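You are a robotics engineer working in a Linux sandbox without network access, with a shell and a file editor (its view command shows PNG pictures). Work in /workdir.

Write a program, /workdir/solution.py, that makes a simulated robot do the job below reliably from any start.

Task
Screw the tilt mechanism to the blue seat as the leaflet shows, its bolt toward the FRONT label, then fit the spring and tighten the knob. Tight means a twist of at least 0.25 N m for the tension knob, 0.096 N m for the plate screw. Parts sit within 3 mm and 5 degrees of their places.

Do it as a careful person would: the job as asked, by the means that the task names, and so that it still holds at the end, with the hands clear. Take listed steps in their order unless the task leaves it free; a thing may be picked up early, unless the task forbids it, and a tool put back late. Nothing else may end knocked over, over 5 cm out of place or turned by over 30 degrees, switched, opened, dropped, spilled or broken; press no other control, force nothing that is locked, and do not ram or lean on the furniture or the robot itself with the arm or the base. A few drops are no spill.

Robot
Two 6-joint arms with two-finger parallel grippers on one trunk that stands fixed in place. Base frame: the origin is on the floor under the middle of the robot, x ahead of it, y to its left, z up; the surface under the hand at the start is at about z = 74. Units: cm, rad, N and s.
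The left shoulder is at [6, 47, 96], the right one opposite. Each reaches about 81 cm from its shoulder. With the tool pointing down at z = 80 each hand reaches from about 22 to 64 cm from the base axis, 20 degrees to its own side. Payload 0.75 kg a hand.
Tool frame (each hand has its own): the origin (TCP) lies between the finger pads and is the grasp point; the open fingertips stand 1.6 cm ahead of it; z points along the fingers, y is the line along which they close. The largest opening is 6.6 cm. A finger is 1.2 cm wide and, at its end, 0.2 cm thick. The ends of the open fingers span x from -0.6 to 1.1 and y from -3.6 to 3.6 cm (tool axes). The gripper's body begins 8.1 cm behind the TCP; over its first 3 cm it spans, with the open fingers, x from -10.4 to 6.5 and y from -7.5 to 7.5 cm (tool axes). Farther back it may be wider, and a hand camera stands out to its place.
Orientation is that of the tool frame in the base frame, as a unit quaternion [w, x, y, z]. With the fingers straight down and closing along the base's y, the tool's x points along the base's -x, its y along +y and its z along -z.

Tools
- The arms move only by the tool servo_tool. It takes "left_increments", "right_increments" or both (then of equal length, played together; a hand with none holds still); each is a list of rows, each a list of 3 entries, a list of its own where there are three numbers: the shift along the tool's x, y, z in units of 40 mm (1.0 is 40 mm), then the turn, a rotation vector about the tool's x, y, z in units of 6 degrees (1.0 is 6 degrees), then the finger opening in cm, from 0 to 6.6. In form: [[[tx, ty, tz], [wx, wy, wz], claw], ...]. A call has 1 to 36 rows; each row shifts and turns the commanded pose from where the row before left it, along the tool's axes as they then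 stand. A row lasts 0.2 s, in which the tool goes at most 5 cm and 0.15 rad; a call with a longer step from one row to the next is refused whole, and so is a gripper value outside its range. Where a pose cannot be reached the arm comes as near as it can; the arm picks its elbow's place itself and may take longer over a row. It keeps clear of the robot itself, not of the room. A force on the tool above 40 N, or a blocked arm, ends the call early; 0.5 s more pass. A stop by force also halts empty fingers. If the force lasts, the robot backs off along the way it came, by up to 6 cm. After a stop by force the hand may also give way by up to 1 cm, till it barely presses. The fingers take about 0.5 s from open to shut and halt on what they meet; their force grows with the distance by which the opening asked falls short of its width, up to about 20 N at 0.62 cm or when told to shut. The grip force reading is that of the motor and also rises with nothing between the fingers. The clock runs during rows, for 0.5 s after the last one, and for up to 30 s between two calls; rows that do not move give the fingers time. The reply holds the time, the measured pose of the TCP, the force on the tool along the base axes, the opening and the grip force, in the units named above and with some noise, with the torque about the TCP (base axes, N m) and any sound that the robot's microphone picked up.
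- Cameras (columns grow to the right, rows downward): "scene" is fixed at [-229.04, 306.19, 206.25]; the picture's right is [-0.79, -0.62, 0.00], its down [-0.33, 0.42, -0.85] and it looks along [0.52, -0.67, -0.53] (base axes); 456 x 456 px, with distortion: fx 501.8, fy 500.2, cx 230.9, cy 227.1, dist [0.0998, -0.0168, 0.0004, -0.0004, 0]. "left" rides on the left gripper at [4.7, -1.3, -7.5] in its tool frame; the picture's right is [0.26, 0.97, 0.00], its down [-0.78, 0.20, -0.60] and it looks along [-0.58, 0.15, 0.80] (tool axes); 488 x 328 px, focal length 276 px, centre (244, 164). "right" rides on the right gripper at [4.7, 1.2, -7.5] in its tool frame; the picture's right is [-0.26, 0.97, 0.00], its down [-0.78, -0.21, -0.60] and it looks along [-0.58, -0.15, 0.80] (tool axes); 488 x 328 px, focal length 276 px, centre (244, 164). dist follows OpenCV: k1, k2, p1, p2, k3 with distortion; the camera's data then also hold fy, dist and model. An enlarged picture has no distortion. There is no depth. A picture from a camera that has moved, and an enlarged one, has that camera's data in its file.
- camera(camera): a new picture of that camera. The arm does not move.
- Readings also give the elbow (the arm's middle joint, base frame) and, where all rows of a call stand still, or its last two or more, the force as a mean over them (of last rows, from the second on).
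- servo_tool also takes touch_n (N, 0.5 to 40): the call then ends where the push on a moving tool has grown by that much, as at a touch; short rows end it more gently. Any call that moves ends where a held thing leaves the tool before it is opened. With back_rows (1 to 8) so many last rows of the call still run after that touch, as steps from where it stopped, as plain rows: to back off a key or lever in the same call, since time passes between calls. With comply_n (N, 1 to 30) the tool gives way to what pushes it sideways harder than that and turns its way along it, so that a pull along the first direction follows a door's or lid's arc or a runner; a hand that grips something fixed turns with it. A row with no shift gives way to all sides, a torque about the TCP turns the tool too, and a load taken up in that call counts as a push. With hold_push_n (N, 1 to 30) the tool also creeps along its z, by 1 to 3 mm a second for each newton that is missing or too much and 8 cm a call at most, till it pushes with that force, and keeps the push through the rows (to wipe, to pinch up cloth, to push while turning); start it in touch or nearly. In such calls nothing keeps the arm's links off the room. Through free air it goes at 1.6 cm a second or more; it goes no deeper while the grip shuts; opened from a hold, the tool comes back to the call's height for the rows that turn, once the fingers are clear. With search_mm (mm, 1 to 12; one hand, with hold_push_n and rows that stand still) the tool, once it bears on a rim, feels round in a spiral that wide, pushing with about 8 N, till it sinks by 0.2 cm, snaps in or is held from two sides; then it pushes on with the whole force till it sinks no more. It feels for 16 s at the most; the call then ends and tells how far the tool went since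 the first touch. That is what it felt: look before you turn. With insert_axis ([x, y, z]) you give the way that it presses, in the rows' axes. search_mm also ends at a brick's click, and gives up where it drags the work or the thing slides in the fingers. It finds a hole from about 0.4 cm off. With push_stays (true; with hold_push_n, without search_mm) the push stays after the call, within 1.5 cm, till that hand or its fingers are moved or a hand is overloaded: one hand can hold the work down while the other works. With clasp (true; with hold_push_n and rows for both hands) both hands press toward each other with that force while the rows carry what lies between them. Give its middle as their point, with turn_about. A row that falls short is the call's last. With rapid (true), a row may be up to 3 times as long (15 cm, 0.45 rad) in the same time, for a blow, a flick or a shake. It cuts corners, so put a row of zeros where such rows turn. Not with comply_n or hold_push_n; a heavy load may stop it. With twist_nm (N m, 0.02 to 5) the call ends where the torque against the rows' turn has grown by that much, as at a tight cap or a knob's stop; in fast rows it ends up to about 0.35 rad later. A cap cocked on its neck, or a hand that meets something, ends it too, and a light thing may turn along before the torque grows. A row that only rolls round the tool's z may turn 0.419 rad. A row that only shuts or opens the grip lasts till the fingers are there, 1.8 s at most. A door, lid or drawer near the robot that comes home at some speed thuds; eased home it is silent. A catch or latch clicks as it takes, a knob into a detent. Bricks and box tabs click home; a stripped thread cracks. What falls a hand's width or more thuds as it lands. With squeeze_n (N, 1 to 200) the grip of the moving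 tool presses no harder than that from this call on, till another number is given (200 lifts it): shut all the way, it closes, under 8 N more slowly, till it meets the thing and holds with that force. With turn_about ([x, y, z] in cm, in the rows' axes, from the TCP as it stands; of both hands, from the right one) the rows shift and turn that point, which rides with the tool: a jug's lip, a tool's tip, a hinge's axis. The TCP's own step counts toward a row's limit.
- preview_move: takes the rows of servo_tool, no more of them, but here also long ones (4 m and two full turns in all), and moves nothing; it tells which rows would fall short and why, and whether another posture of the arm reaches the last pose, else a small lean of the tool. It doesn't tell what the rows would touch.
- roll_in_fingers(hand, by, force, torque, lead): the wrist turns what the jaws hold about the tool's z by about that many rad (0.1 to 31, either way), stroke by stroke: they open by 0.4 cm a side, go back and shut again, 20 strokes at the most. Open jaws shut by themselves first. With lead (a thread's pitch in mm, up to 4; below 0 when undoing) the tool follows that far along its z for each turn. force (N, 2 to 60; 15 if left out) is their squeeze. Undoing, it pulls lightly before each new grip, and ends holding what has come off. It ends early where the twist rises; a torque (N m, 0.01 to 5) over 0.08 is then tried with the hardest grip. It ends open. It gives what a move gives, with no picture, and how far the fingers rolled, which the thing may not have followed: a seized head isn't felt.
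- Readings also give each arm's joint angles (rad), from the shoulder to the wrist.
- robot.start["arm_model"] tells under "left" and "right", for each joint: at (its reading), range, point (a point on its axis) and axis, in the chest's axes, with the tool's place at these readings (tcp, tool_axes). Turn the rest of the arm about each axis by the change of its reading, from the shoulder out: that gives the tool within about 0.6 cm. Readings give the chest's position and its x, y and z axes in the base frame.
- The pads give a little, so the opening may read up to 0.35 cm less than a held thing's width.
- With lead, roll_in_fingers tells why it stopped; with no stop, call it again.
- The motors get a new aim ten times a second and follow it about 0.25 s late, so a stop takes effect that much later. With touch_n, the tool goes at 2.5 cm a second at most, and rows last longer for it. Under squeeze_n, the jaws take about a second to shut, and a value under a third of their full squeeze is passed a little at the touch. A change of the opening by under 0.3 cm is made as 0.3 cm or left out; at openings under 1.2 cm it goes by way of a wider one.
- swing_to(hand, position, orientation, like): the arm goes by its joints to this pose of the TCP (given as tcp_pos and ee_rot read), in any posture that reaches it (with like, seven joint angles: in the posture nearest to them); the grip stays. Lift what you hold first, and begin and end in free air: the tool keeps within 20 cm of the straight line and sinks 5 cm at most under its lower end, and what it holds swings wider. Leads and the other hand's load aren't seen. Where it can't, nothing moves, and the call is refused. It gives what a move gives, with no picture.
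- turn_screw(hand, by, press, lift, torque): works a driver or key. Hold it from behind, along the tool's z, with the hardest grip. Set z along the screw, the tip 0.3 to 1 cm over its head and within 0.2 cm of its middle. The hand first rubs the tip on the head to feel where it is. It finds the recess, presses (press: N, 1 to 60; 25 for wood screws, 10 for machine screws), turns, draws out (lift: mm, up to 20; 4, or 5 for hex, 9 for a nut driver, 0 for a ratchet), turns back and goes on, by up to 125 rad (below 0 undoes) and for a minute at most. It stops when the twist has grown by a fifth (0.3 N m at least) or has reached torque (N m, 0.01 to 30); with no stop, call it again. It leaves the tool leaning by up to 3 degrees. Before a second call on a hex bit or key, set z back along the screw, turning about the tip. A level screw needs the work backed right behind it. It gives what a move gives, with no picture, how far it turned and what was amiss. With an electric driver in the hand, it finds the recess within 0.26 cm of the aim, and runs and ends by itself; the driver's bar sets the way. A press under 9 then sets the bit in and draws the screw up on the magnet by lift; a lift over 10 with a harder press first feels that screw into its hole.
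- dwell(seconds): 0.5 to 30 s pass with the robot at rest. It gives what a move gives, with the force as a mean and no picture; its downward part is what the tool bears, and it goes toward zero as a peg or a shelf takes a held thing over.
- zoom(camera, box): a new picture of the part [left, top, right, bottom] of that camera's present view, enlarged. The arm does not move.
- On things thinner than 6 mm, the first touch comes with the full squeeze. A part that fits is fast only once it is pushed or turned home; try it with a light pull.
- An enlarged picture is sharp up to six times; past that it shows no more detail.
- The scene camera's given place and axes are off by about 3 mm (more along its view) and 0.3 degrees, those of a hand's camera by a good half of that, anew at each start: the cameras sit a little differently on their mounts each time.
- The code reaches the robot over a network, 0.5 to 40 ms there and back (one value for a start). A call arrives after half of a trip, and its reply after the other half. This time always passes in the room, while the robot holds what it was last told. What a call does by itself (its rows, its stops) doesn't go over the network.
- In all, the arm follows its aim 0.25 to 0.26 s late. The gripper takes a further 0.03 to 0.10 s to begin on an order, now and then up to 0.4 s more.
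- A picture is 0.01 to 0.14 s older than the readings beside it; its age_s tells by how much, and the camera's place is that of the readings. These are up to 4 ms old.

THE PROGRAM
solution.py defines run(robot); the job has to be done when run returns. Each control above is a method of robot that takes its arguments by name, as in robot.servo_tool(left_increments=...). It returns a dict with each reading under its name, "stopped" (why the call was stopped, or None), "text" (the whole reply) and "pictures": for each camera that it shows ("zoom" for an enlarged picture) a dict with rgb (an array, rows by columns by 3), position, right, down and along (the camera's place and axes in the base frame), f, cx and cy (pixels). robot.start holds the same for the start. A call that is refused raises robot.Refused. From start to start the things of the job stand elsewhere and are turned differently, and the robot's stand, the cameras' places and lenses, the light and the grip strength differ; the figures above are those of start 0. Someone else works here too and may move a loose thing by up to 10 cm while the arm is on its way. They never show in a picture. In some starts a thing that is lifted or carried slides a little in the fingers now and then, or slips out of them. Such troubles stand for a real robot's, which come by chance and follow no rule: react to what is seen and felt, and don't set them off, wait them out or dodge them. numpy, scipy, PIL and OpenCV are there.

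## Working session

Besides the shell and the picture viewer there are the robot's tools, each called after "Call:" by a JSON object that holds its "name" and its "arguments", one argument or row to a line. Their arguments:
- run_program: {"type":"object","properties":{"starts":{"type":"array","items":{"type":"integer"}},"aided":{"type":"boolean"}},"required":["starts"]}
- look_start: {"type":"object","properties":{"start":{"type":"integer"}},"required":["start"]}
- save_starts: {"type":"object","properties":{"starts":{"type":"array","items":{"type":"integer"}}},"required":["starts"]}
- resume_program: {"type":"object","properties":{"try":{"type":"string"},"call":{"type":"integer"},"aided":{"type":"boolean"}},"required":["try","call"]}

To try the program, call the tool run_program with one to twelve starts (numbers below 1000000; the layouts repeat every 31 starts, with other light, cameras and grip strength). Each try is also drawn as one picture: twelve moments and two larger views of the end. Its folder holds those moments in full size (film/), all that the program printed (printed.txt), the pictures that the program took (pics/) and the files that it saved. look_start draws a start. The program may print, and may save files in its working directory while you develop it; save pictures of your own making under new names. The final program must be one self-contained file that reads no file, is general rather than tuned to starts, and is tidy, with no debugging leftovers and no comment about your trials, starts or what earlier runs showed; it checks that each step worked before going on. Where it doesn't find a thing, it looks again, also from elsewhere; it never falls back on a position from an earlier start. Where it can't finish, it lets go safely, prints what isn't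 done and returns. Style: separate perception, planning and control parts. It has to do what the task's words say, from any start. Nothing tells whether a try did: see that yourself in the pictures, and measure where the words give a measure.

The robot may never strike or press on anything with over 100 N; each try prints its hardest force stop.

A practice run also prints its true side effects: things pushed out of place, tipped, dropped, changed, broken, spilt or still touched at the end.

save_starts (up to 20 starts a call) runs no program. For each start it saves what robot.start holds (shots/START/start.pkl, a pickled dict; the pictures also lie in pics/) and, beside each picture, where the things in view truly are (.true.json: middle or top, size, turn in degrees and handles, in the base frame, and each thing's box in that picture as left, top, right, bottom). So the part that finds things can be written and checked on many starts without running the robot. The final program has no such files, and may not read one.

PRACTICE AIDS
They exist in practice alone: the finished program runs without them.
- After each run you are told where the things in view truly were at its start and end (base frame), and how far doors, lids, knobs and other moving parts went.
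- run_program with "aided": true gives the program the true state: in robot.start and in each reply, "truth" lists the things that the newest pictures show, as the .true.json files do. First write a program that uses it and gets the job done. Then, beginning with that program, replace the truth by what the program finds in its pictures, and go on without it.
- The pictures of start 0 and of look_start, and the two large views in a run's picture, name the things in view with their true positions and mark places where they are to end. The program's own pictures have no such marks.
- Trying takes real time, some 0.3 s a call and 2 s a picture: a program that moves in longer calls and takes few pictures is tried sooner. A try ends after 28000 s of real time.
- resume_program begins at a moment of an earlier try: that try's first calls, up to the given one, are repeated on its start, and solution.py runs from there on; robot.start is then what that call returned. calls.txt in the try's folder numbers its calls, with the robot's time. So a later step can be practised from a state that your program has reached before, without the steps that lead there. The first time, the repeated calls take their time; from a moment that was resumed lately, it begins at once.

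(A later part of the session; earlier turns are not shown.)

```bash
cd /workdir && cat src/60_task.py src/61_salvage.py
```

```text
# ======================================================================================
# The job
# ======================================================================================

class Bench:
    """The two hands, what is known of the things, and the ways to look at them."""

    MIDDLE = np.array([50.0, 2.0, Seat.TOP])
    UNSEEN = ("unseen on the left", "unseen on the right")

    def __init__(self, robot):
        self.link = Link(robot)
        self.obstacles = {
            "table": [Box([12, -300, 0], [300, 300, TABLE])],
            "wall": [Box([-50, -300, 0], [300, -61, 300])],
            "seat": [Box([18, -25, TABLE], [85, 30, Seat.TOP])],
            "leaflet": [Box([62, -40, TABLE], [300, 40, 103])],
            "unseen on the left": [Box([25, 18, TABLE], [90, 62, 86])],
            "unseen on the right": [Box([15, -52, TABLE], [90, -12, 80]), Box([40, -52, TABLE], [90, -20, 98])]}
        self.left, self.right = (Hand(self.link, name, self.obstacles) for name in ("left", "right"))
        self.left.planner.other, self.right.planner.other = self.right, self.left
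        self.seat = None
        self.places = {}
        self.heads = [None] * 4

    def other(self, hand):
        return hand.planner.other

    def nearer(self, point):
        return min((self.right, self.left), key=lambda hand: norm(point - hand.arm.shoulder) - 12 * hand.arm.side)

    def after_drop(self):
        """Takes the hand that has lost its load up and opens it; gives the point where that happened."""
        hand = max((self.left, self.right), key=lambda hand: len(hand.body.load))
        spot = hand.pose.p
        hand.release(hand.gap)
        hand.rise(1.0, 4.0)
        return spot

    def ground(self, point):
        """The point below or above another on which a small thing would come to lie."""
        level = TABLE
        boxes = [box for name in ("seat", ScrewBlock.NAME, ToolBlock.NAME) for box in self.obstacles.get(name, [])[:1]]
        for box in boxes + self.obstacles.get(Mechanism.NAME, [])[1:2]:
            if box.distance(np.r_[point[:2], box.centre[2]]) < 0:
                level = max(level, box.centre[2] + box.half[2])
        if Mechanism.NAME in self.obstacles:
            rim = self.places[Mechanism](Mechanism.RIM.points)
            if cv2.pointPolygonTest(np.float32(rim[:, :2]), (float(point[0]), float(point[1])), False) > 0:
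                level = max(level, rim[0, 2])
        return np.r_[point[:2], level]

    def stand_down(self):
        """Lowers what the hands still hold onto whatever is below, lets go, and takes both hands clear."""
        for hand in (self.left, self.right):
            if len(hand.body.load):
                centres, radii = hand.pose(hand.body.load[:, :3]), hand.body.load[:, 3]
                height = min(centre[2] - radius - self.ground(centre)[2] for centre, radius in zip(centres, radii))
                with contextlib.suppress(Failure):
                    hand.slide(hand.pose.shifted(-max(height, 0.0) * UP), 0.8)
            with contextlib.suppress(Failure):
                if hand.opening < Hand.OPEN:
                    hand.release(Hand.OPEN)
                    hand.slide(hand.pose.shifted(-5 * hand.pose.R[:, 2]))
        for hand in (self.left, self.right, self.left):
            with contextlib.suppress(Failure):
                self.park(hand)

    def park(self, hand):
        """Takes an empty hand out of the other one's way."""
        q = hand.arm.solve(Pose(hand.arm.shoulder + [26, -hand.arm.side * 2, 16], DOWN), np.zeros(6))
        if hand.planner.distance(q, hand.q) > 2:
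            hand.travel(q)

    def make_room(self, hand, goal):
        """Parks the other hand if it is near this one's way."""
        way, other = np.linspace(hand.q, goal, 8), self.other(hand)
        if Planner.gaps(*hand.body.spheres(way), *other.body.spheres(other.q)).min() < 10:
            self.park(other)

    def watch(self, hand, points, distance, slant, times=1, views=4, ignore=()):
        """Goes from vantage to vantage until each point has been shown so many times; yields at each."""
        points, ignore = points.reshape(-1, 3), self.UNSEEN + tuple(ignore)
        if hand.opening < Hand.OPEN and not len(hand.body.load):
            hand.grip(Hand.OPEN)
        postures = [q for k in hand.planner.random.integers(len(points), size=6) for q in hand.planner.vantages(
            (points[k] + points.mean(0)) / 2, distance, slant, 10)]
        shown = np.array([hand.planner.in_sight(q, points, ignore) for q in postures]).reshape(-1, len(points))
        wanted, eyes = np.full(len(points), times), []
        for _ in range(views):
            gains = (shown * (wanted > 0)).mean(1) / max((wanted > 0).mean(), 0.2)
            for i, q in enumerate(postures):
                sight = unit(hand.arm.camera(q).p - points.mean(0))
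                likeness = max((max(0.0, 1 - norm(sight - eye) / 0.6) for eye in eyes), default=0.0)
                gains[i] *= (1 - 0.7 * likeness) / (1 + hand.planner.distance(q, hand.q) / 500)
            if not postures or gains.max() < 0.1:
                return
            best = int(gains.argmax())
            if hand.visit(postures[best]):
                eyes.append(unit(hand.arm.camera(hand.q).p - points.mean(0)))
                wanted -= shown[best]
                yield
            shown[best] = False

    # ---- loose things

    def note(self, kind, pose):
        self.places[kind] = pose
        self.obstacles[kind.NAME] = [Box(low, high, pose) for low, high in kind.BOXES]

    def survey(self, hand, centre, half, ignore=()):
        """Pictures that together show a square of the table or the seat."""
        region = centre + grid(np.linspace(-1, 1, 9), np.linspace(-1, 1, 9)) * np.r_[np.ones(2) * half, 0] + UP
        return [hand.picture() for _ in self.watch(hand, region, (30, 44), (0, deg(40)), 2, 7, ignore)]

    def find(self, hand, kind, centres, half):
        """Looks for a thing within half of one of some centres, from ever new places."""
        for attempt in range(3):
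            views = self.survey(hand, centres[0], half + 3 * attempt, [kind.NAME])
            for centre in centres if views else ():
                pose = locate(views, kind, centre, half + 6 + 3 * attempt)
                if pose is not None:
                    old = self.places.get(kind, pose).yaw
                    yaw = old + wrap(pose.yaw - old, kind.PERIOD) if kind.PERIOD else 0.0
                    return self.note(kind, Pose(pose.p, rot_z(yaw)))
        raise Failure(f"the {kind.NAME} was not found")

    def inspect(self, hand, spot, finder, ignore=(), views=2):
        """Shows a finder enlarged pictures of a spot from nearly above, from new places until it finds something."""
        points, looked = spot + grid([-1, 1], [-1, 1], 0.3), 0
        for distance, slant in (((14, 24), 25), ((18, 32), 35), ((20, 40), 50)):
            for _ in self.watch(hand, points, distance, (0, deg(slant)), views, views - looked, ignore):
                found, looked = finder(hand.picture(spot, 3.5)), looked + 1
                if found is not None:
                    return found
            if looked == views:
                return None
        if not looked:
            raise Failure(f"the {hand.name} hand gets no view of {spot.round(1)}")
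        return None

    def survey_tools(self):
        """Finds the things that lie to the right of the seat."""
        centre = np.array([self.seat.p[0] + 1, -29.0, TABLE])
        self.park(self.left)
        views, kinds = [], [ToolBlock, ScrewBlock, Spring, Knob]
        for attempt in range(4):
            views += self.survey(self.right, centre, np.array([24, 14]) + 3 * attempt)
            for kind in kinds:
                pose = None if kind in self.places else locate(views, kind, centre, 27 + 3 * attempt)
                if pose is not None:
                    self.note(kind, pose)
            if all(kind in self.places for kind in kinds):
                self.obstacles[Driver.NAME] = [Box([-7, -3, 0], [7, 3, 23], self.places[ToolBlock])]
                del self.obstacles["unseen on the right"]
                return
        raise Failure("not found: " + ", ".join(kind.NAME for kind in kinds if kind not in self.places))

    def check(self, kind, views, half=1.5):
        """Finds a thing at about its noted place. Gives how far it has shifted, or None if it is not there."""
        old = self.places[kind]
        pose = locate(views, kind, old.p, half, old.yaw, 0.25)
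        if pose is None:
            return None
        self.note(kind, pose)
        return norm(pose.p - old.p)

    def look_again(self, hand, kind):
        """Finds a round thing anew: at its noted place from nearly above, else round about. Gives how far it has shifted."""
        old = self.places[kind].p
        for _ in range(3):
            top = self.places[kind].p + kind.HEIGHT * UP
            views = [hand.picture() for _ in self.watch(
                hand, top + grid([-2, 2], [-2, 2], 0.3), (17, 26), (0, deg(25)), 2, 2, [kind.NAME])]
            if views and self.check(kind, views) is not None:
                return norm(self.places[kind].p - old)
            self.find(hand, kind, [old], 12)
        raise Failure(f"the {kind.NAME} is not seen well")

    # ---- the seat, and the arms' errors

    def set_seat(self, pose):
        self.seat = pose
        self.obstacles["seat"] = [Box(low, high, pose, Seat.CORNER) for low, high in Seat.BOXES]
        self.obstacles["leaflet"] = [Box([pose.p[0] + behind, pose.p[1] - 38, TABLE], [300, pose.p[1] + 38, top])
                                     for behind, top in ((20, 79), (23, 86), (26, 102))]

    def spot_seat(self, hand):
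        """Finds the seat's inserts anywhere before the robot."""
        region = self.MIDDLE + grid(np.linspace(-17, 17, 7), np.linspace(-14, 14, 7))
        for _ in self.watch(hand, region, (34, 46), (0, deg(45)), times=6, views=8, ignore=("leaflet",)):
            seat = seat_from_nuts(find_nuts(hand.picture(), self.MIDDLE, 34))
            if seat is not None:
                return seat
        raise Failure("the seat's inserts were not found")

    def calibrate(self):
        """Looks at the seat's inserts from many postures, to learn the seat's place and both arms' errors."""
        self.park(self.right)
        for _ in range(3):
            self.set_seat(self.spot_seat(self.left))
            calibration = Calibration([self.left.arm, self.right.arm])
            for hand in (self.left, self.right):
                self.park(self.other(hand))
                holes = self.seat(Seat.HOLES)
                postures = hand.planner.vantages(self.seat.p, (24, 40), (0, deg(62)), 50, margin=4.5)
                for hole in holes:
                    postures += hand.planner.vantages(hole, (14, 22), (0, deg(62)), 8, margin=4.5)
                for q in hand.planner.in_order(hand.q, calibration.telling(hand.arm, postures, holes, 12)):
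                    if hand.visit(q):
                        view = hand.picture()
                        if calibration.add(view, self.seat, find_nuts(view, self.seat.p, 18)):
                            self.seat, errors = calibration.solve(self.seat)
            views = [view for view, _, _ in calibration.sightings]
            side = label_side(views, self.seat)
            if side and min(sum(view.arm is arm for view in views) for arm in calibration.arms) >= 8 \
                    and np.percentile(errors, 90) < 1.2:
                self.set_seat(self.seat @ Pose(R=rot_z(0 if side > 0 else math.pi)))
                return errors
        raise Failure("the pictures of the seat do not agree")


class Salvage:
    """Finds round things that have fallen, and lays them out so that a hand can stand them up."""

    def __init__(self, bench):
        self.bench = bench

    def levels(self, point, half):
        """The point on each level of the ground round about it."""
        spread = np.linspace(-half, half, 5)
        levels = {round(self.bench.ground(point + offset)[2], 2) for offset in grid(spread, spread).reshape(-1, 3)}
        return [np.r_[point[:2], level] for level in sorted(levels)]

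    def examine(self, hand, kind, spot):
        """Looks closely at a point of the ground from several sides; gives the thing's pose if it lies there."""
        middle = spot + 0.3 * kind.SIZE * UP
        points = middle + grid([-0.5, 0.5], [-0.5, 0.5]) * kind.SIZE
        views = [hand.picture(middle, 2.6 * kind.SIZE)
                 for _ in self.bench.watch(hand, points, (17, 27), (deg(8), deg(32)), 3, 4, [kind.NAME])]
        score, pose = fit_fallen(views, kind, self.levels(spot, 1.0)) if len(views) > 1 else (0.0, None)
        dbg('examine', kind.NAME, spot, round(score, 2), pose and (pose.p, pose.R[:, 2]))
        if score < kind.LOOK.SURE:
            return None
        z, radius = np.transpose(kind.PROFILE)
        self.bench.obstacles[kind.NAME] = [Box((-max(radius), -max(radius), min(z)), (max(radius), max(radius), max(z)), pose)]
        return pose

    def find(self, kind, spot, known=()):
        """Searches ever wider squares round a spot, the likeliest places first; known are those of like things."""
        bench, known, span = self.bench, list(known), 9 + kind.SIZE
        hand, spots = bench.nearer(spot), []
        bench.park(bench.other(hand))
        bench.obstacles[kind.NAME] = [bench.obstacles[name][0].raised(kind.SIZE - 1.5) for name in ("table", "seat")]

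        def examined(least, count):
            for score, place in sorted(spots, key=lambda found: -found[0]):
                if count and score > least and all(norm((place - other)[:2]) > 0.6 * kind.SIZE for other in known):
                    dbg('likely', round(score, 2), place)
                    known.append(place)
                    count, pose = count - 1, self.examine(hand, kind, place)
                    if pose is not None:
                        return pose
            return None

        for half in (5, 12, 20, 28):
            count = math.ceil(half / (0.35 * span))
            spread = (np.arange(count) - (count - 1) / 2) * 2 * half / count
            tiles = np.array([self.bench.ground(spot + offset) + 0.5 * UP for offset in grid(spread, spread).reshape(-1, 3)])
            looks = np.zeros(len(tiles), int)
            for _ in bench.watch(hand, tiles, (22, 32), (0, deg(35)), 3, 2 * count + 1, [kind.NAME]):
                for k in np.flatnonzero(hand.planner.in_sight(hand.q, tiles, [kind.NAME]) & (looks < 3)):
                    looks[k] += 1
                    spots += [(score - norm((place - spot)[:2]) / 150, place)
                              for score, place in self.likely(hand.picture(tiles[k], 0.7 * span + 2 * kind.SIZE), kind, tiles[k], 0.6 * span)]
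                if pose := examined(0.52, 2):
                    return pose
            if pose := examined(0.0, 4):
                return pose
        raise Failure(f"the {kind.NAME} that fell was not found")

    def likely(self, view, kind, centre, half):
        """The points of the ground at which a picture shows something like the thing, with their scores."""
        spots, levels = [], self.levels(centre, half)
        for level in (b for a, b in zip([np.zeros(3)] + levels, levels) if b[2] > a[2] + 0.5):
            for score, pose in spot_fallen(view, kind, level, half):
                spot = np.r_[pose([0, 0, np.mean([z for z, _ in kind.PROFILE])])[:2], level[2]]
                if any(abs(other[2] - level[2]) < 0.5 for other in self.levels(spot, 0.8)):
                    spots.append((score, spot))
        return spots

    def pinches(self, hand, kind, place):
        """Any ways to get the fingers round a fallen thing, the best first: those that close across it."""
        found, middle = [], place([0, 0, np.mean([z for z, _ in kind.PROFILE])])
        for azimuth, lean, roll in itertools.product(range(0, 360, 30), (8, 30, 45, 57), (0, 180)):
            R = leaning(place.yaw + deg(azimuth), deg(lean), deg(roll))
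            askew = abs(R[:, 1] @ place.R[:, 2])
            opening = min(Hand.OPEN, kind.OPENING + 0.5 * kind.SIZE * askew)
            pose = kind.grasp(place, R) if askew < 0.1 else Pose(middle - 1.2 * R[:, 2], R)
            found += [grip._replace(cost=grip.cost + 3 * askew)
                      for grip in hand.planner.reaches(kind, place, pose, opening, kind.NEAR + 2.5, True)]
        return sorted(found, key=lambda grip: grip.cost)

    def free_spots(self, kind, place):
        """Points of the ground with room round them: close to a place, else on the seat."""
        own = np.r_[place.p[:2], min(self.bench.ground(place.p)[2], TABLE if place.p[2] < Seat.TOP else math.inf)]
        spots = [own] + [own + 2.2 * kind.SIZE * rot_z(deg(angle))[:, 0] for angle in (0, 45, -45, 90, -90, 135, -135)]
        boxes = self.bench.right.planner.boxes([kind.NAME])
        return [spot for spot in spots + list(self.bench.seat(Seat.FREE)) if len(self.levels(spot, 0.6 * kind.SIZE)) == 1
                and abs(self.bench.ground(spot)[2] - spot[2]) < 0.1 and min(box.distance(spot + 2.5 * UP) for box in boxes) > 2.1]

    def lay_out(self, kind, place, usable):
        """Moves a fallen thing to a free spot where it lies so that usable holds for its pose; gives that spot."""
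        bench = self.bench
        takes = sorted(((hand, grip) for hand in (bench.right, bench.left) for grip in self.pinches(hand, kind, place)),
                       key=lambda take: take[1].cost)
        tilts = min(math.acos(max(-1.0, place.R[2, 2])), deg(110)), deg(kind.TILTS[1])
        for spot, turn in itertools.product(self.free_spots(kind, place), (180, 140, 220, 90, 270, 0)):
            target, lying = (Pose(spot, rot_z(bench.nearer(spot).arm.bearing(spot) + deg(turn))) @ resting(kind.PROFILE, tilt)
                             for tilt in tilts)
            options = []
            for hand, take in takes:
                if len(options) < 4:
                    held = place.inverse() @ take.pose
                    spin = math.atan2(-target.R[2, 1], -target.R[2, 0]) - math.atan2(held.R[1, 2], held.R[0, 2])
                    options += [(take.cost + put.cost + hand.planner.distance(take.before, put.before) / 150, hand, take, put)
                                for put in hand.planner.reaches(kind, target, target @ Pose(R=rot_z(spin)) @ held,
                                                                take.opening, kind.NEAR + 2.5, False)]
            if options and usable(lying):
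                _, hand, take, put = min(options, key=lambda option: option[0])
                dbg('lay out', hand.name, spot, turn, take.cost, take.pose.R[:, 2], put.pose.R[:, 2])
                bench.make_room(hand, take.before)
                held = hand.pick_up(kind, place, take)
                return place.p if held is None else self.set_down(hand, kind, held, target, put)
        raise Failure(f"the {kind.NAME} that fell is out of reach")

    def set_down(self, hand, kind, held, place, grip):
        """Puts the held thing down at a place and lets go; gives the place's point."""
        goal = Pose(place.p - grip.pose.R @ held.p, grip.pose.R)
        self.bench.make_room(hand, grip.before)
        hand.travel(grip.before)
        hand.step(goal.shifted(1.0 * UP))
        hand.approach(goal.shifted(0.7 * UP), tries=2)
        hand.advance(goal)
        hand.let_go(kind)
        return place.p
```

```bash
cd /workdir && cat src/64_driver.py src/63_screws.py src/70_main.py
```

```text
class DriverStep:
    """Drives the screws home with the electric driver, and puts that back."""

    LOW, APART, REACH = 14.3, 4.2, 72.0

    def __init__(self, bench):
        self.bench = bench
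        self.hand = None
        self.grip = self.home = None
        self.driven = [False] * 4

    def find(self):
        """Finds the driver in either hole of the tool block."""
        bench = self.bench
        for _ in range(3):
            block = bench.places[ToolBlock]
            ends = [block, block @ Pose(R=rot_z(math.pi))]
            tops = np.array([end(ToolBlock.HOLE + Driver.LENGTH * UP) for end in ends])
            views = [bench.right.picture() for _ in bench.watch(bench.right, tops, (14, 24), (0, deg(50)), 2, 3, [Driver.NAME])]
            for end in ends if views else ():
                pose = locate(views, Driver, end(ToolBlock.HOLE), 2.0)
                dbg('driver', pose and (pose.p - end(ToolBlock.HOLE), wrap(pose.yaw - end.yaw, math.pi / 2)))
                if pose is not None:
                    bench.note(ToolBlock, end)
                    return bench.note(Driver, Pose(pose.p, rot_z(end.yaw + wrap(pose.yaw - end.yaw, math.pi / 2))))
            bench.find(bench.right, ToolBlock, [block.p], 12)
        raise Failure("the electric screwdriver was not found")

    def plan_take(self):
        """The grip, the driver's pose that it turns it to, and the posture before it."""
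        hand, place, options = self.bench.right, self.bench.places[Driver], []
        for face, twist in itertools.product(range(4), (0, 7, -7, 14, -14)):
            grip, turned = Driver.grip(self.LOW, face), place @ Pose(R=rot_z(deg(twist)))
            goal = turned @ grip
            for strain, q, before in hand.planner.stands(goal, goal.R[:, 2], 6.0, [Driver.NAME]):
                lift = hand.planner.line(q, goal.shifted(8.5 * UP))
                if lift is not None:
                    options.append((max(strain, hand.planner.strain(lift[-1])) + abs(twist) / 14, grip, turned, before))
        if not options:
            raise Failure("no grip reaches the electric screwdriver")
        return min(options, key=lambda option: option[0])[1:]

    def grasp(self, hand, place, grip, before):
        """Grips the driver where it stands or is held out; tells if the fingers have it."""
        goal = place @ grip
        way = goal.R[:, 2]
        hand.grip(Hand.OPEN)
        hand.travel(before)
        hand.slide(goal.shifted(-1.2 * way))
        hand.approach(goal, way=way, within=0.08, tries=3)
        held = abs(hand.grip(0.0) - Driver.WIDTH) < 0.2
        dbg('gap', hand.gap, hand.q, hand.pose.p - goal.p)
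        if not held:
            self.withdraw(hand)
        return held

    @staticmethod
    def withdraw(hand):
        hand.release(Hand.OPEN)
        hand.slide(hand.pose.shifted(-6 * hand.pose.R[:, 2]))

    def note_hold(self, hand, pose):
        self.hand, self.grip = hand, pose.inverse() @ hand.pose
        hand.hold(Driver.SPHERES, pose, Driver.WEIGHT, pivots=True)

    @property
    def pose(self):
        return self.hand.pose @ self.grip.inverse()

    def look(self):
        """Sees how the driver now sits in the hand; gives the enlarged picture of its bit."""
        hand = self.hand
        pose = find_held_driver(hand.picture(), self.pose)
        if pose is None:
            raise Dropped("the electric screwdriver is not seen in the hand")
        view = hand.picture(pose.p, 4.5)
        pose = find_bit(view, pose)
        dbg('look', (self.pose.inverse() @ pose).p, np.degrees(log_rot((self.pose.inverse() @ pose).R)))
        self.note_hold(hand, pose)
        return view

    def take(self):
        bench, hand = self.bench, self.bench.right
        for _ in range(4):
            self.find()
            grip, place, before = self.plan_take()
            if self.grasp(hand, place, grip, before):
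                self.home = bench.places[ToolBlock].inverse() @ bench.places[Driver]
                del bench.obstacles[Driver.NAME]
                self.note_hold(hand, place)
                for height in np.linspace(0.5, 9.0, 8):
                    hand.move(hand.posture((place @ self.grip).shifted(height * UP), swivel=True))
                dbg('lifted', self.pose.p - place.p, self.pose.R[:, 2], hand.q, hand.body.overloaded(hand.q))
                return
        raise Failure("the electric screwdriver could not be gripped")

    def stand(self, hand, grip, point, yaws=None):
        """The best way to hold the driver upright on a point: (strain, the driver's pose, the posture over it), or None."""
        if yaws is None:
            heading = hand.arm.bearing(point) - math.atan2(grip.R[1, 2], grip.R[0, 2])
            yaws = [heading + side * deg(turn) for turn in (8, 16, 26, 40, 60, 85) for side in (-1, 1)]
        options = []
        for place in (Pose(point, rot_z(yaw)) for yaw in yaws):
            for strain, q, over in hand.planner.stands(place @ grip, -UP, 3.0, ["other arm"]):
                options.append((strain + hand.planner.distance(over, hand.q) / 150, strain, place, over))
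        return min(options, key=lambda option: option[0])[1:] if options else None

    def hover(self, place, height):
        """Brings the tip true to a height over a place."""
        hand, goal = self.hand, (place @ self.grip).shifted(height * UP)
        if hand.pose.p[2] > goal.p[2] + 1:
            hand.step(goal.shifted(0.3 * UP))
        hand.approach(goal, hand.pivot, tries=5)

    def press(self, place):
        """Sets the bit on a head and follows the screw down till the clutch clicks; tells if it did."""
        hand, link = self.hand, self.bench.link
        clicks, heights = link.clicks, []
        hand.advance((place @ self.grip).shifted(-0.15 * UP))
        while link.clicks == clicks and (len(heights) < 7 or heights[-5] - heights[-1] > 0.06) and len(heights) < 40:
            heights.append(self.pose.p[2] - place.p[2])
            hand.advance((place @ self.grip).shifted((heights[-1] - 0.05) * UP), hand.pivot, min(2 * len(heights), 7))
            hand.rest()
            dbg('    press', self.pose.p - place.p, link.clicks - clicks)
        sunk = place.p[2] - self.pose.p[2]
        self.draw_out()
        return link.clicks > clicks and sunk > 0.4

    def draw_out(self):
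        """Lifts the bit from the head, after turning back within its play so that it does not bind."""
        hand, seated = self.hand, self.pose
        for twist in (3, 6, 0, 9):
            hand.relax()
            hand.move(hand.posture(seated @ Pose(R=rot_z(deg(twist))) @ self.grip))
            hand.rise(0.3, 0.7)
            dbg('    out', twist, self.pose.p - seated.p, self.pose.yaw - seated.yaw)
            if self.pose.p[2] > seated.p[2] + 0.4:
                return hand.rise(1.0, 3.2)
        raise Failure("the bit sticks in a screw")

    def drive(self, k):
        bench, hand = self.bench, self.hand
        plan = self.stand(hand, self.grip, bench.heads[k])
        dbg('drive', hand.name, k, plan and (plan[0], plan[2], hand.body.overloaded(plan[2])))
        if plan is None:
            raise Failure("a screw is out of the driver's reach")
        bench.make_room(hand, plan[2])
        hand.travel(plan[2])
        for radius, angle in [(0.0, 0), (0.0, 0)] + [(0.13, a) for a in range(0, 360, 72)]:
            head = find_head(self.look(), bench.heads[k], 0.4, False)
            place = Pose((bench.heads[k] if head is None else head) + radius * rot_z(deg(angle))[:, 0], rot_z(self.pose.yaw))
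            self.hover(place, 0.35)
            dbg('hover', self.pose.p - place.p)
            if self.press(place):
                return
        raise Failure("a screw could not be driven home")

    def plan_handover(self, taker, grip):
        """Where to hold the driver out: the giver's posture, and the taker's posture before its grip."""
        giver, seat, options = self.hand, self.bench.seat.p, []
        heading = giver.arm.side * math.pi / 2 - math.atan2(self.grip.R[1, 2], self.grip.R[0, 2])
        for back, turn in itertools.product((11, 15, 19), (0, -15, 15)):
            place = Pose([seat[0] - back, 0.0, Seat.TOP + 7], rot_z(heading + deg(turn)))
            give, take = place @ self.grip, place @ grip
            for gives, takes in itertools.product(*(hand.planner.stands(pose, pose.R[:, 2], 7.0, ["other arm"], 2.0)
                                                    for hand, pose in ((giver, give), (taker, take)))):
                cost = gives[0] + takes[0] + giver.planner.distance(gives[1], giver.q) / 150 + abs(place.p[0] - 33) / 20
                options.append((cost, gives[1], takes[2]))
        if not options:
            raise Failure("no place is found to hand the driver over")
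        return min(options, key=lambda option: option[0])[1:]

    def hand_over(self):
        bench, giver = self.bench, self.hand
        taker = bench.other(giver)
        face = round(math.atan2(self.grip.R[1, 2], self.grip.R[0, 2]) / (math.pi / 2)) + 2
        for _ in range(3):
            self.look()
            grip = Driver.grip(self.grip.p[2] + (self.APART if taker is bench.left else -self.APART), face)
            out, before = self.plan_handover(taker, grip)
            bench.park(taker)
            giver.travel(out)
            self.look()
            place = self.pose
            dbg('handover', place.p, place.R[:, 2], out, before, grip.p)
            if self.grasp(taker, place, grip, before):
                self.note_hold(taker, place)
                taker.relax()
                self.withdraw(giver)
                return bench.park(giver)
        raise Failure("the driver could not be handed over")

    def put_back(self):
        bench, hand = self.bench, self.hand
        for attempt in range(5):
            home = bench.places[ToolBlock] @ self.home
            mouth = np.r_[home.p[:2], TABLE + 7.0]
            plan = self.stand(hand, self.grip, mouth + 1.0 * UP, home.yaw + np.radians([0, 7, -7, 14, -14]))
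            if plan is None:
                raise Failure("the driver's hole is out of reach")
            hand.travel(plan[2])
            self.look()
            mouth = find_mouth(hand.picture(mouth, 5.0), mouth, 1.5)
            if mouth is None:
                bench.find(bench.left, ToolBlock, [home.p * [1, 1, 0] + TABLE * UP], 12)
                continue
            place = Pose(mouth, rot_z(self.pose.yaw))
            self.hover(place, 0.5)
            if hand.advance((place @ self.grip).shifted(-0.9 * UP), hand.pivot) < 0.4:
                hand.slide((place @ self.grip).shifted((home.p[2] - mouth[2]) * UP), 0.8)
                dbg('back', self.pose.p - home.p, self.pose.yaw - home.yaw)
                self.withdraw(hand)
                self.hand = None
                return bench.note(Driver, Pose([*mouth[:2], home.p[2]], place.R))
            hand.rise(0.5, 1.5, 3.0)
        raise Failure("the electric screwdriver could not be put back")

    def run(self):
        bench = self.bench
        left, right = bench.left, bench.right
        self.take()
        for hand in (right, left):
            for k in self.share(hand):
                if self.hand is not hand:
                    self.hand_over()
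                self.drive(k)
                self.driven[k] = True
        if self.hand is not right:
            self.hand_over()
        self.put_back()

    def share(self, hand):
        """The screws that a hand is to drive: all if the right one reaches them, else those nearer to its shoulder."""
        bench = self.bench
        far = {arm: [norm((head - arm.arm.shoulder)[:2]) for head in bench.heads] for arm in (bench.left, bench.right)}
        by_right = [max(far[bench.right]) < self.REACH or a < b for a, b in zip(far[bench.right], far[bench.left])]
        return sorted((k for k in range(4) if by_right[k] == (hand is bench.right) and not self.driven[k]), key=far[hand].__getitem__)


class ScrewStep:
    """Stands a screw in each hole. Those beyond the right hand's reach pass through a hole that both hands reach."""

    def __init__(self, bench):
        self.bench = bench
        self.salvage = Salvage(bench)
        self.stock = [0, 1, 2, 3]
        self.heads = bench.heads
        self.lost = None
        self.puts = {(hand, k): hand.planner.grips(Screw, Pose(self.head_at(k)), 3.5)
                     for hand in (bench.left, bench.right) for k in range(4)}

    def head_at(self, k):
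        return np.r_[self.bench.seat(Seat.HOLES[k])[:2], Screw.STANDING]

    def standing(self, hand, k):
        """Where the head of the screw in a hole shows; None if there is none."""
        head = self.head_at(k)
        return self.bench.inspect(hand, head, lambda view: find_head(view, head, 0.4, False), views=3)

    def in_block(self, slot):
        """Where the head of the screw in a slot of the block shows; None if there is none."""
        bench = self.bench
        spot = bench.places[ScrewBlock](ScrewBlock.HEADS[slot])
        return bench.inspect(bench.right, spot, lambda view: find_head(view, spot, 0.8, True), [ScrewBlock.NAME])

    def fetch(self, k):
        """Takes a screw from the block to a hole; the block is looked for anew if none shows."""
        bench = self.bench
        for _ in range(3):
            for slot in self.stock:
                head = self.in_block(slot)
                if head is not None:
                    self.stock.remove(slot)
                    if not self.bring(Pose(head), self.plan(Pose(head), [bench.right], [k])):
                        self.stock.append(slot)
                    return
            bench.find(bench.right, ScrewBlock, [bench.places[ScrewBlock].p], 12)
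        self.stock, self.lost = self.stock[1:], bench.places[ScrewBlock].p

    def plan(self, place, hands, holes):
        """The best way to take a screw from a place to one of some holes: hand, hole, and the grips there and here."""
        options = []
        for hand in hands:
            takes = hand.planner.grips(Screw, place, 3.5, head_on=place.R[2, 2] < 0.99)
            for k in holes:
                pair = hand.planner.pair(takes, self.puts[hand, k])
                if pair is not None:
                    options.append((pair[0].cost + pair[1].cost + 0.5 * holes.index(k), hand, k, *pair))
        return min(options, key=lambda option: option[0])[1:] if options else None

    def sink(self, hand, tip, goal, height):
        """Lowers the tip from a height over the plate toward its goal; gives how far it stays above that."""
        hand.approach(goal.shifted((Mechanism.PLATE + height) * UP), tip, within=0.05, tries=4)
        for depth in (0.2, 0.62):
            if hand.advance(goal.shifted(-depth * UP), tip) > 0.25:
                break
        return (hand.pose(tip) - goal(tip))[2]

    def put(self, hand, held, grip, k):
        """Lowers the held screw into a hole, feeling round about if it stops short. Tells if it went in."""
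        bench, tip, stops = self.bench, held(Screw.TIP), []
        nut, hole = bench.seat(Seat.HOLES[k]), bench.places[Mechanism](Seat.HOLES[k])
        bench.make_room(hand, grip.before)
        hand.travel(grip.before)
        for radius, angle in [(0.0, 0)] + [(r, a + 200 * r) for r in (0.17, 0.33) for a in range(0, 360, 60)]:
            goal = Pose(nut + 0.3 * (hole - nut) + rot_z(deg(angle))[:, 0] * radius - grip.pose.R @ tip, grip.pose.R)
            height = max([0.4] + [stop for stop, _ in stops])
            stops.append((self.sink(hand, tip, goal, height), goal))
            dbg('   sink', k, radius, angle, hand.pose(tip) - goal(tip))
            lowest, best = min(stops, key=lambda stop: stop[0])
            deep = max(-0.37, max(stop for stop, _ in stops) - 0.65)
            if lowest < deep and best is not goal:
                hand.rise(0.4, 0.9)
                lowest = self.sink(hand, tip, best, height)
            if lowest < deep:
                return True
            hand.rise(0.4, 0.9)
        hand.rise(2.5)
        return False

    def bring(self, place, plan):
        """Takes a screw to a hole; tells if it came away. If it ends elsewhere, that spot is noted."""
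        if plan is None:
            raise Failure("a screw is out of reach")
        hand, k, take, put = plan
        dbg('bring', hand.name, k, take.pose.R[:, 2], put.pose.R[:, 2])
        self.bench.make_room(hand, take.before)
        held = hand.pick_up(Screw, place, take)
        if held is None:
            return False
        if self.put(hand, held, put, k):
            hand.let_go(Screw)
            self.heads[k] = self.standing(hand, k)
            self.lost = self.head_at(k) if self.heads[k] is None else None
            dbg('stands', k, self.heads[k])
        else:
            self.lost = self.put_aside(hand, held, put)
        return True

    def put_aside(self, hand, held, grip):
        """Stands the held screw on a free spot of the seat, to be taken anew."""
        places = [Pose(spot - Screw.TIP) for spot in self.bench.seat(Seat.FREE)]
        options = [(place, other) for place in places for other in hand.planner.grips(Screw, place, 3.5, styles=[grip.style])]
        if not options:
            raise Failure("a screw does not go into its hole")
        return self.salvage.set_down(hand, Screw, held, *min(options, key=lambda option: option[1].cost))

    def retrieve(self, free):
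        """Looks for the lost screw: in the holes close by, else wherever it lies. From there it is taken to a free hole."""
        bench, spot = self.bench, self.lost
        slots = bench.places[ScrewBlock](ScrewBlock.HEADS)
        for k in (k for k in free if norm((self.head_at(k) - spot)[:2]) < 3):
            self.heads[k] = self.standing(bench.nearer(spot), k)
            if self.heads[k] is not None:
                self.lost = None
                return
        for slot in (slot for slot in range(4) if slot not in self.stock and norm((slots[slot] - spot)[:2]) < 3):
            if self.in_block(slot) is not None:
                self.stock, self.lost = self.stock + [slot], None
                return
        known = [*slots[self.stock], *(head for head in self.heads if head is not None), bench.places[Mechanism](Mechanism.BOLT)]
        place, hands = self.salvage.find(Screw, spot, known), (bench.left, bench.right)
        self.lost, plan = place.p, self.plan(place, hands, free)
        if plan is None:
            self.lost = self.salvage.lay_out(Screw, place, lambda other: self.plan(other, hands, free))
        else:
            self.bring(place, plan)

    def run(self):
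        bench = self.bench
        left, right = bench.left, bench.right
        costs = {key: min((grip.cost for grip in grips), default=99) for key, grips in self.puts.items()}
        station = min(range(4), key=lambda k: costs[left, k] + costs[right, k])
        remote = [k for k in range(4) if k != station and costs[right, k] > costs[left, k] + 1.5]
        order = remote + [k for k in range(4) if k not in remote and k != station] + [station]
        dbg(np.round(list(costs.values()), 1), station, order)
        for _ in range(24):
            free = [k for k in order if self.heads[k] is None]
            if not free:
                return
            try:
                if self.lost is not None:
                    self.retrieve(free)
                elif free[0] in remote and station not in free:
                    place, self.lost, self.heads[station] = Pose(self.heads[station]), self.heads[station], None
                    bench.park(right)
                    self.bring(place, self.plan(place, [left], free[:1]))
                    bench.park(left)
                else:
                    self.fetch(station if free[0] in remote else free[0])
            except Dropped:
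                self.lost = bench.after_drop()
                dbg('TROUBLE', self.lost)
        raise Failure("not all screws could be set in")


def run(robot):
    bench = Bench(robot)
    bolt = BoltStep(bench)
    steps = [("find the seat", bench.calibrate),
             ("put the mechanism on the seat", MechanismStep(bench).run),
             ("find the small parts and the tools", bench.survey_tools),
             ("set the screws in", lambda: ScrewStep(bench).run()),
             ("tighten the screws and put the driver back", DriverStep(bench).run),
             ("fit the spring", lambda: bolt.fit(Spring)),
             ("put the knob on", lambda: bolt.fit(Knob)),
             ("tighten the knob", bolt.tighten)]
    try:
        while steps:
            steps[0][1]()
            print("Done:", steps.pop(0)[0])
    except (Failure, robot.Refused) as failure:
        print("Stopped:", failure)
        print("Not done:", "; ".join(name for name, _ in steps))
    bench.stand_down()
```

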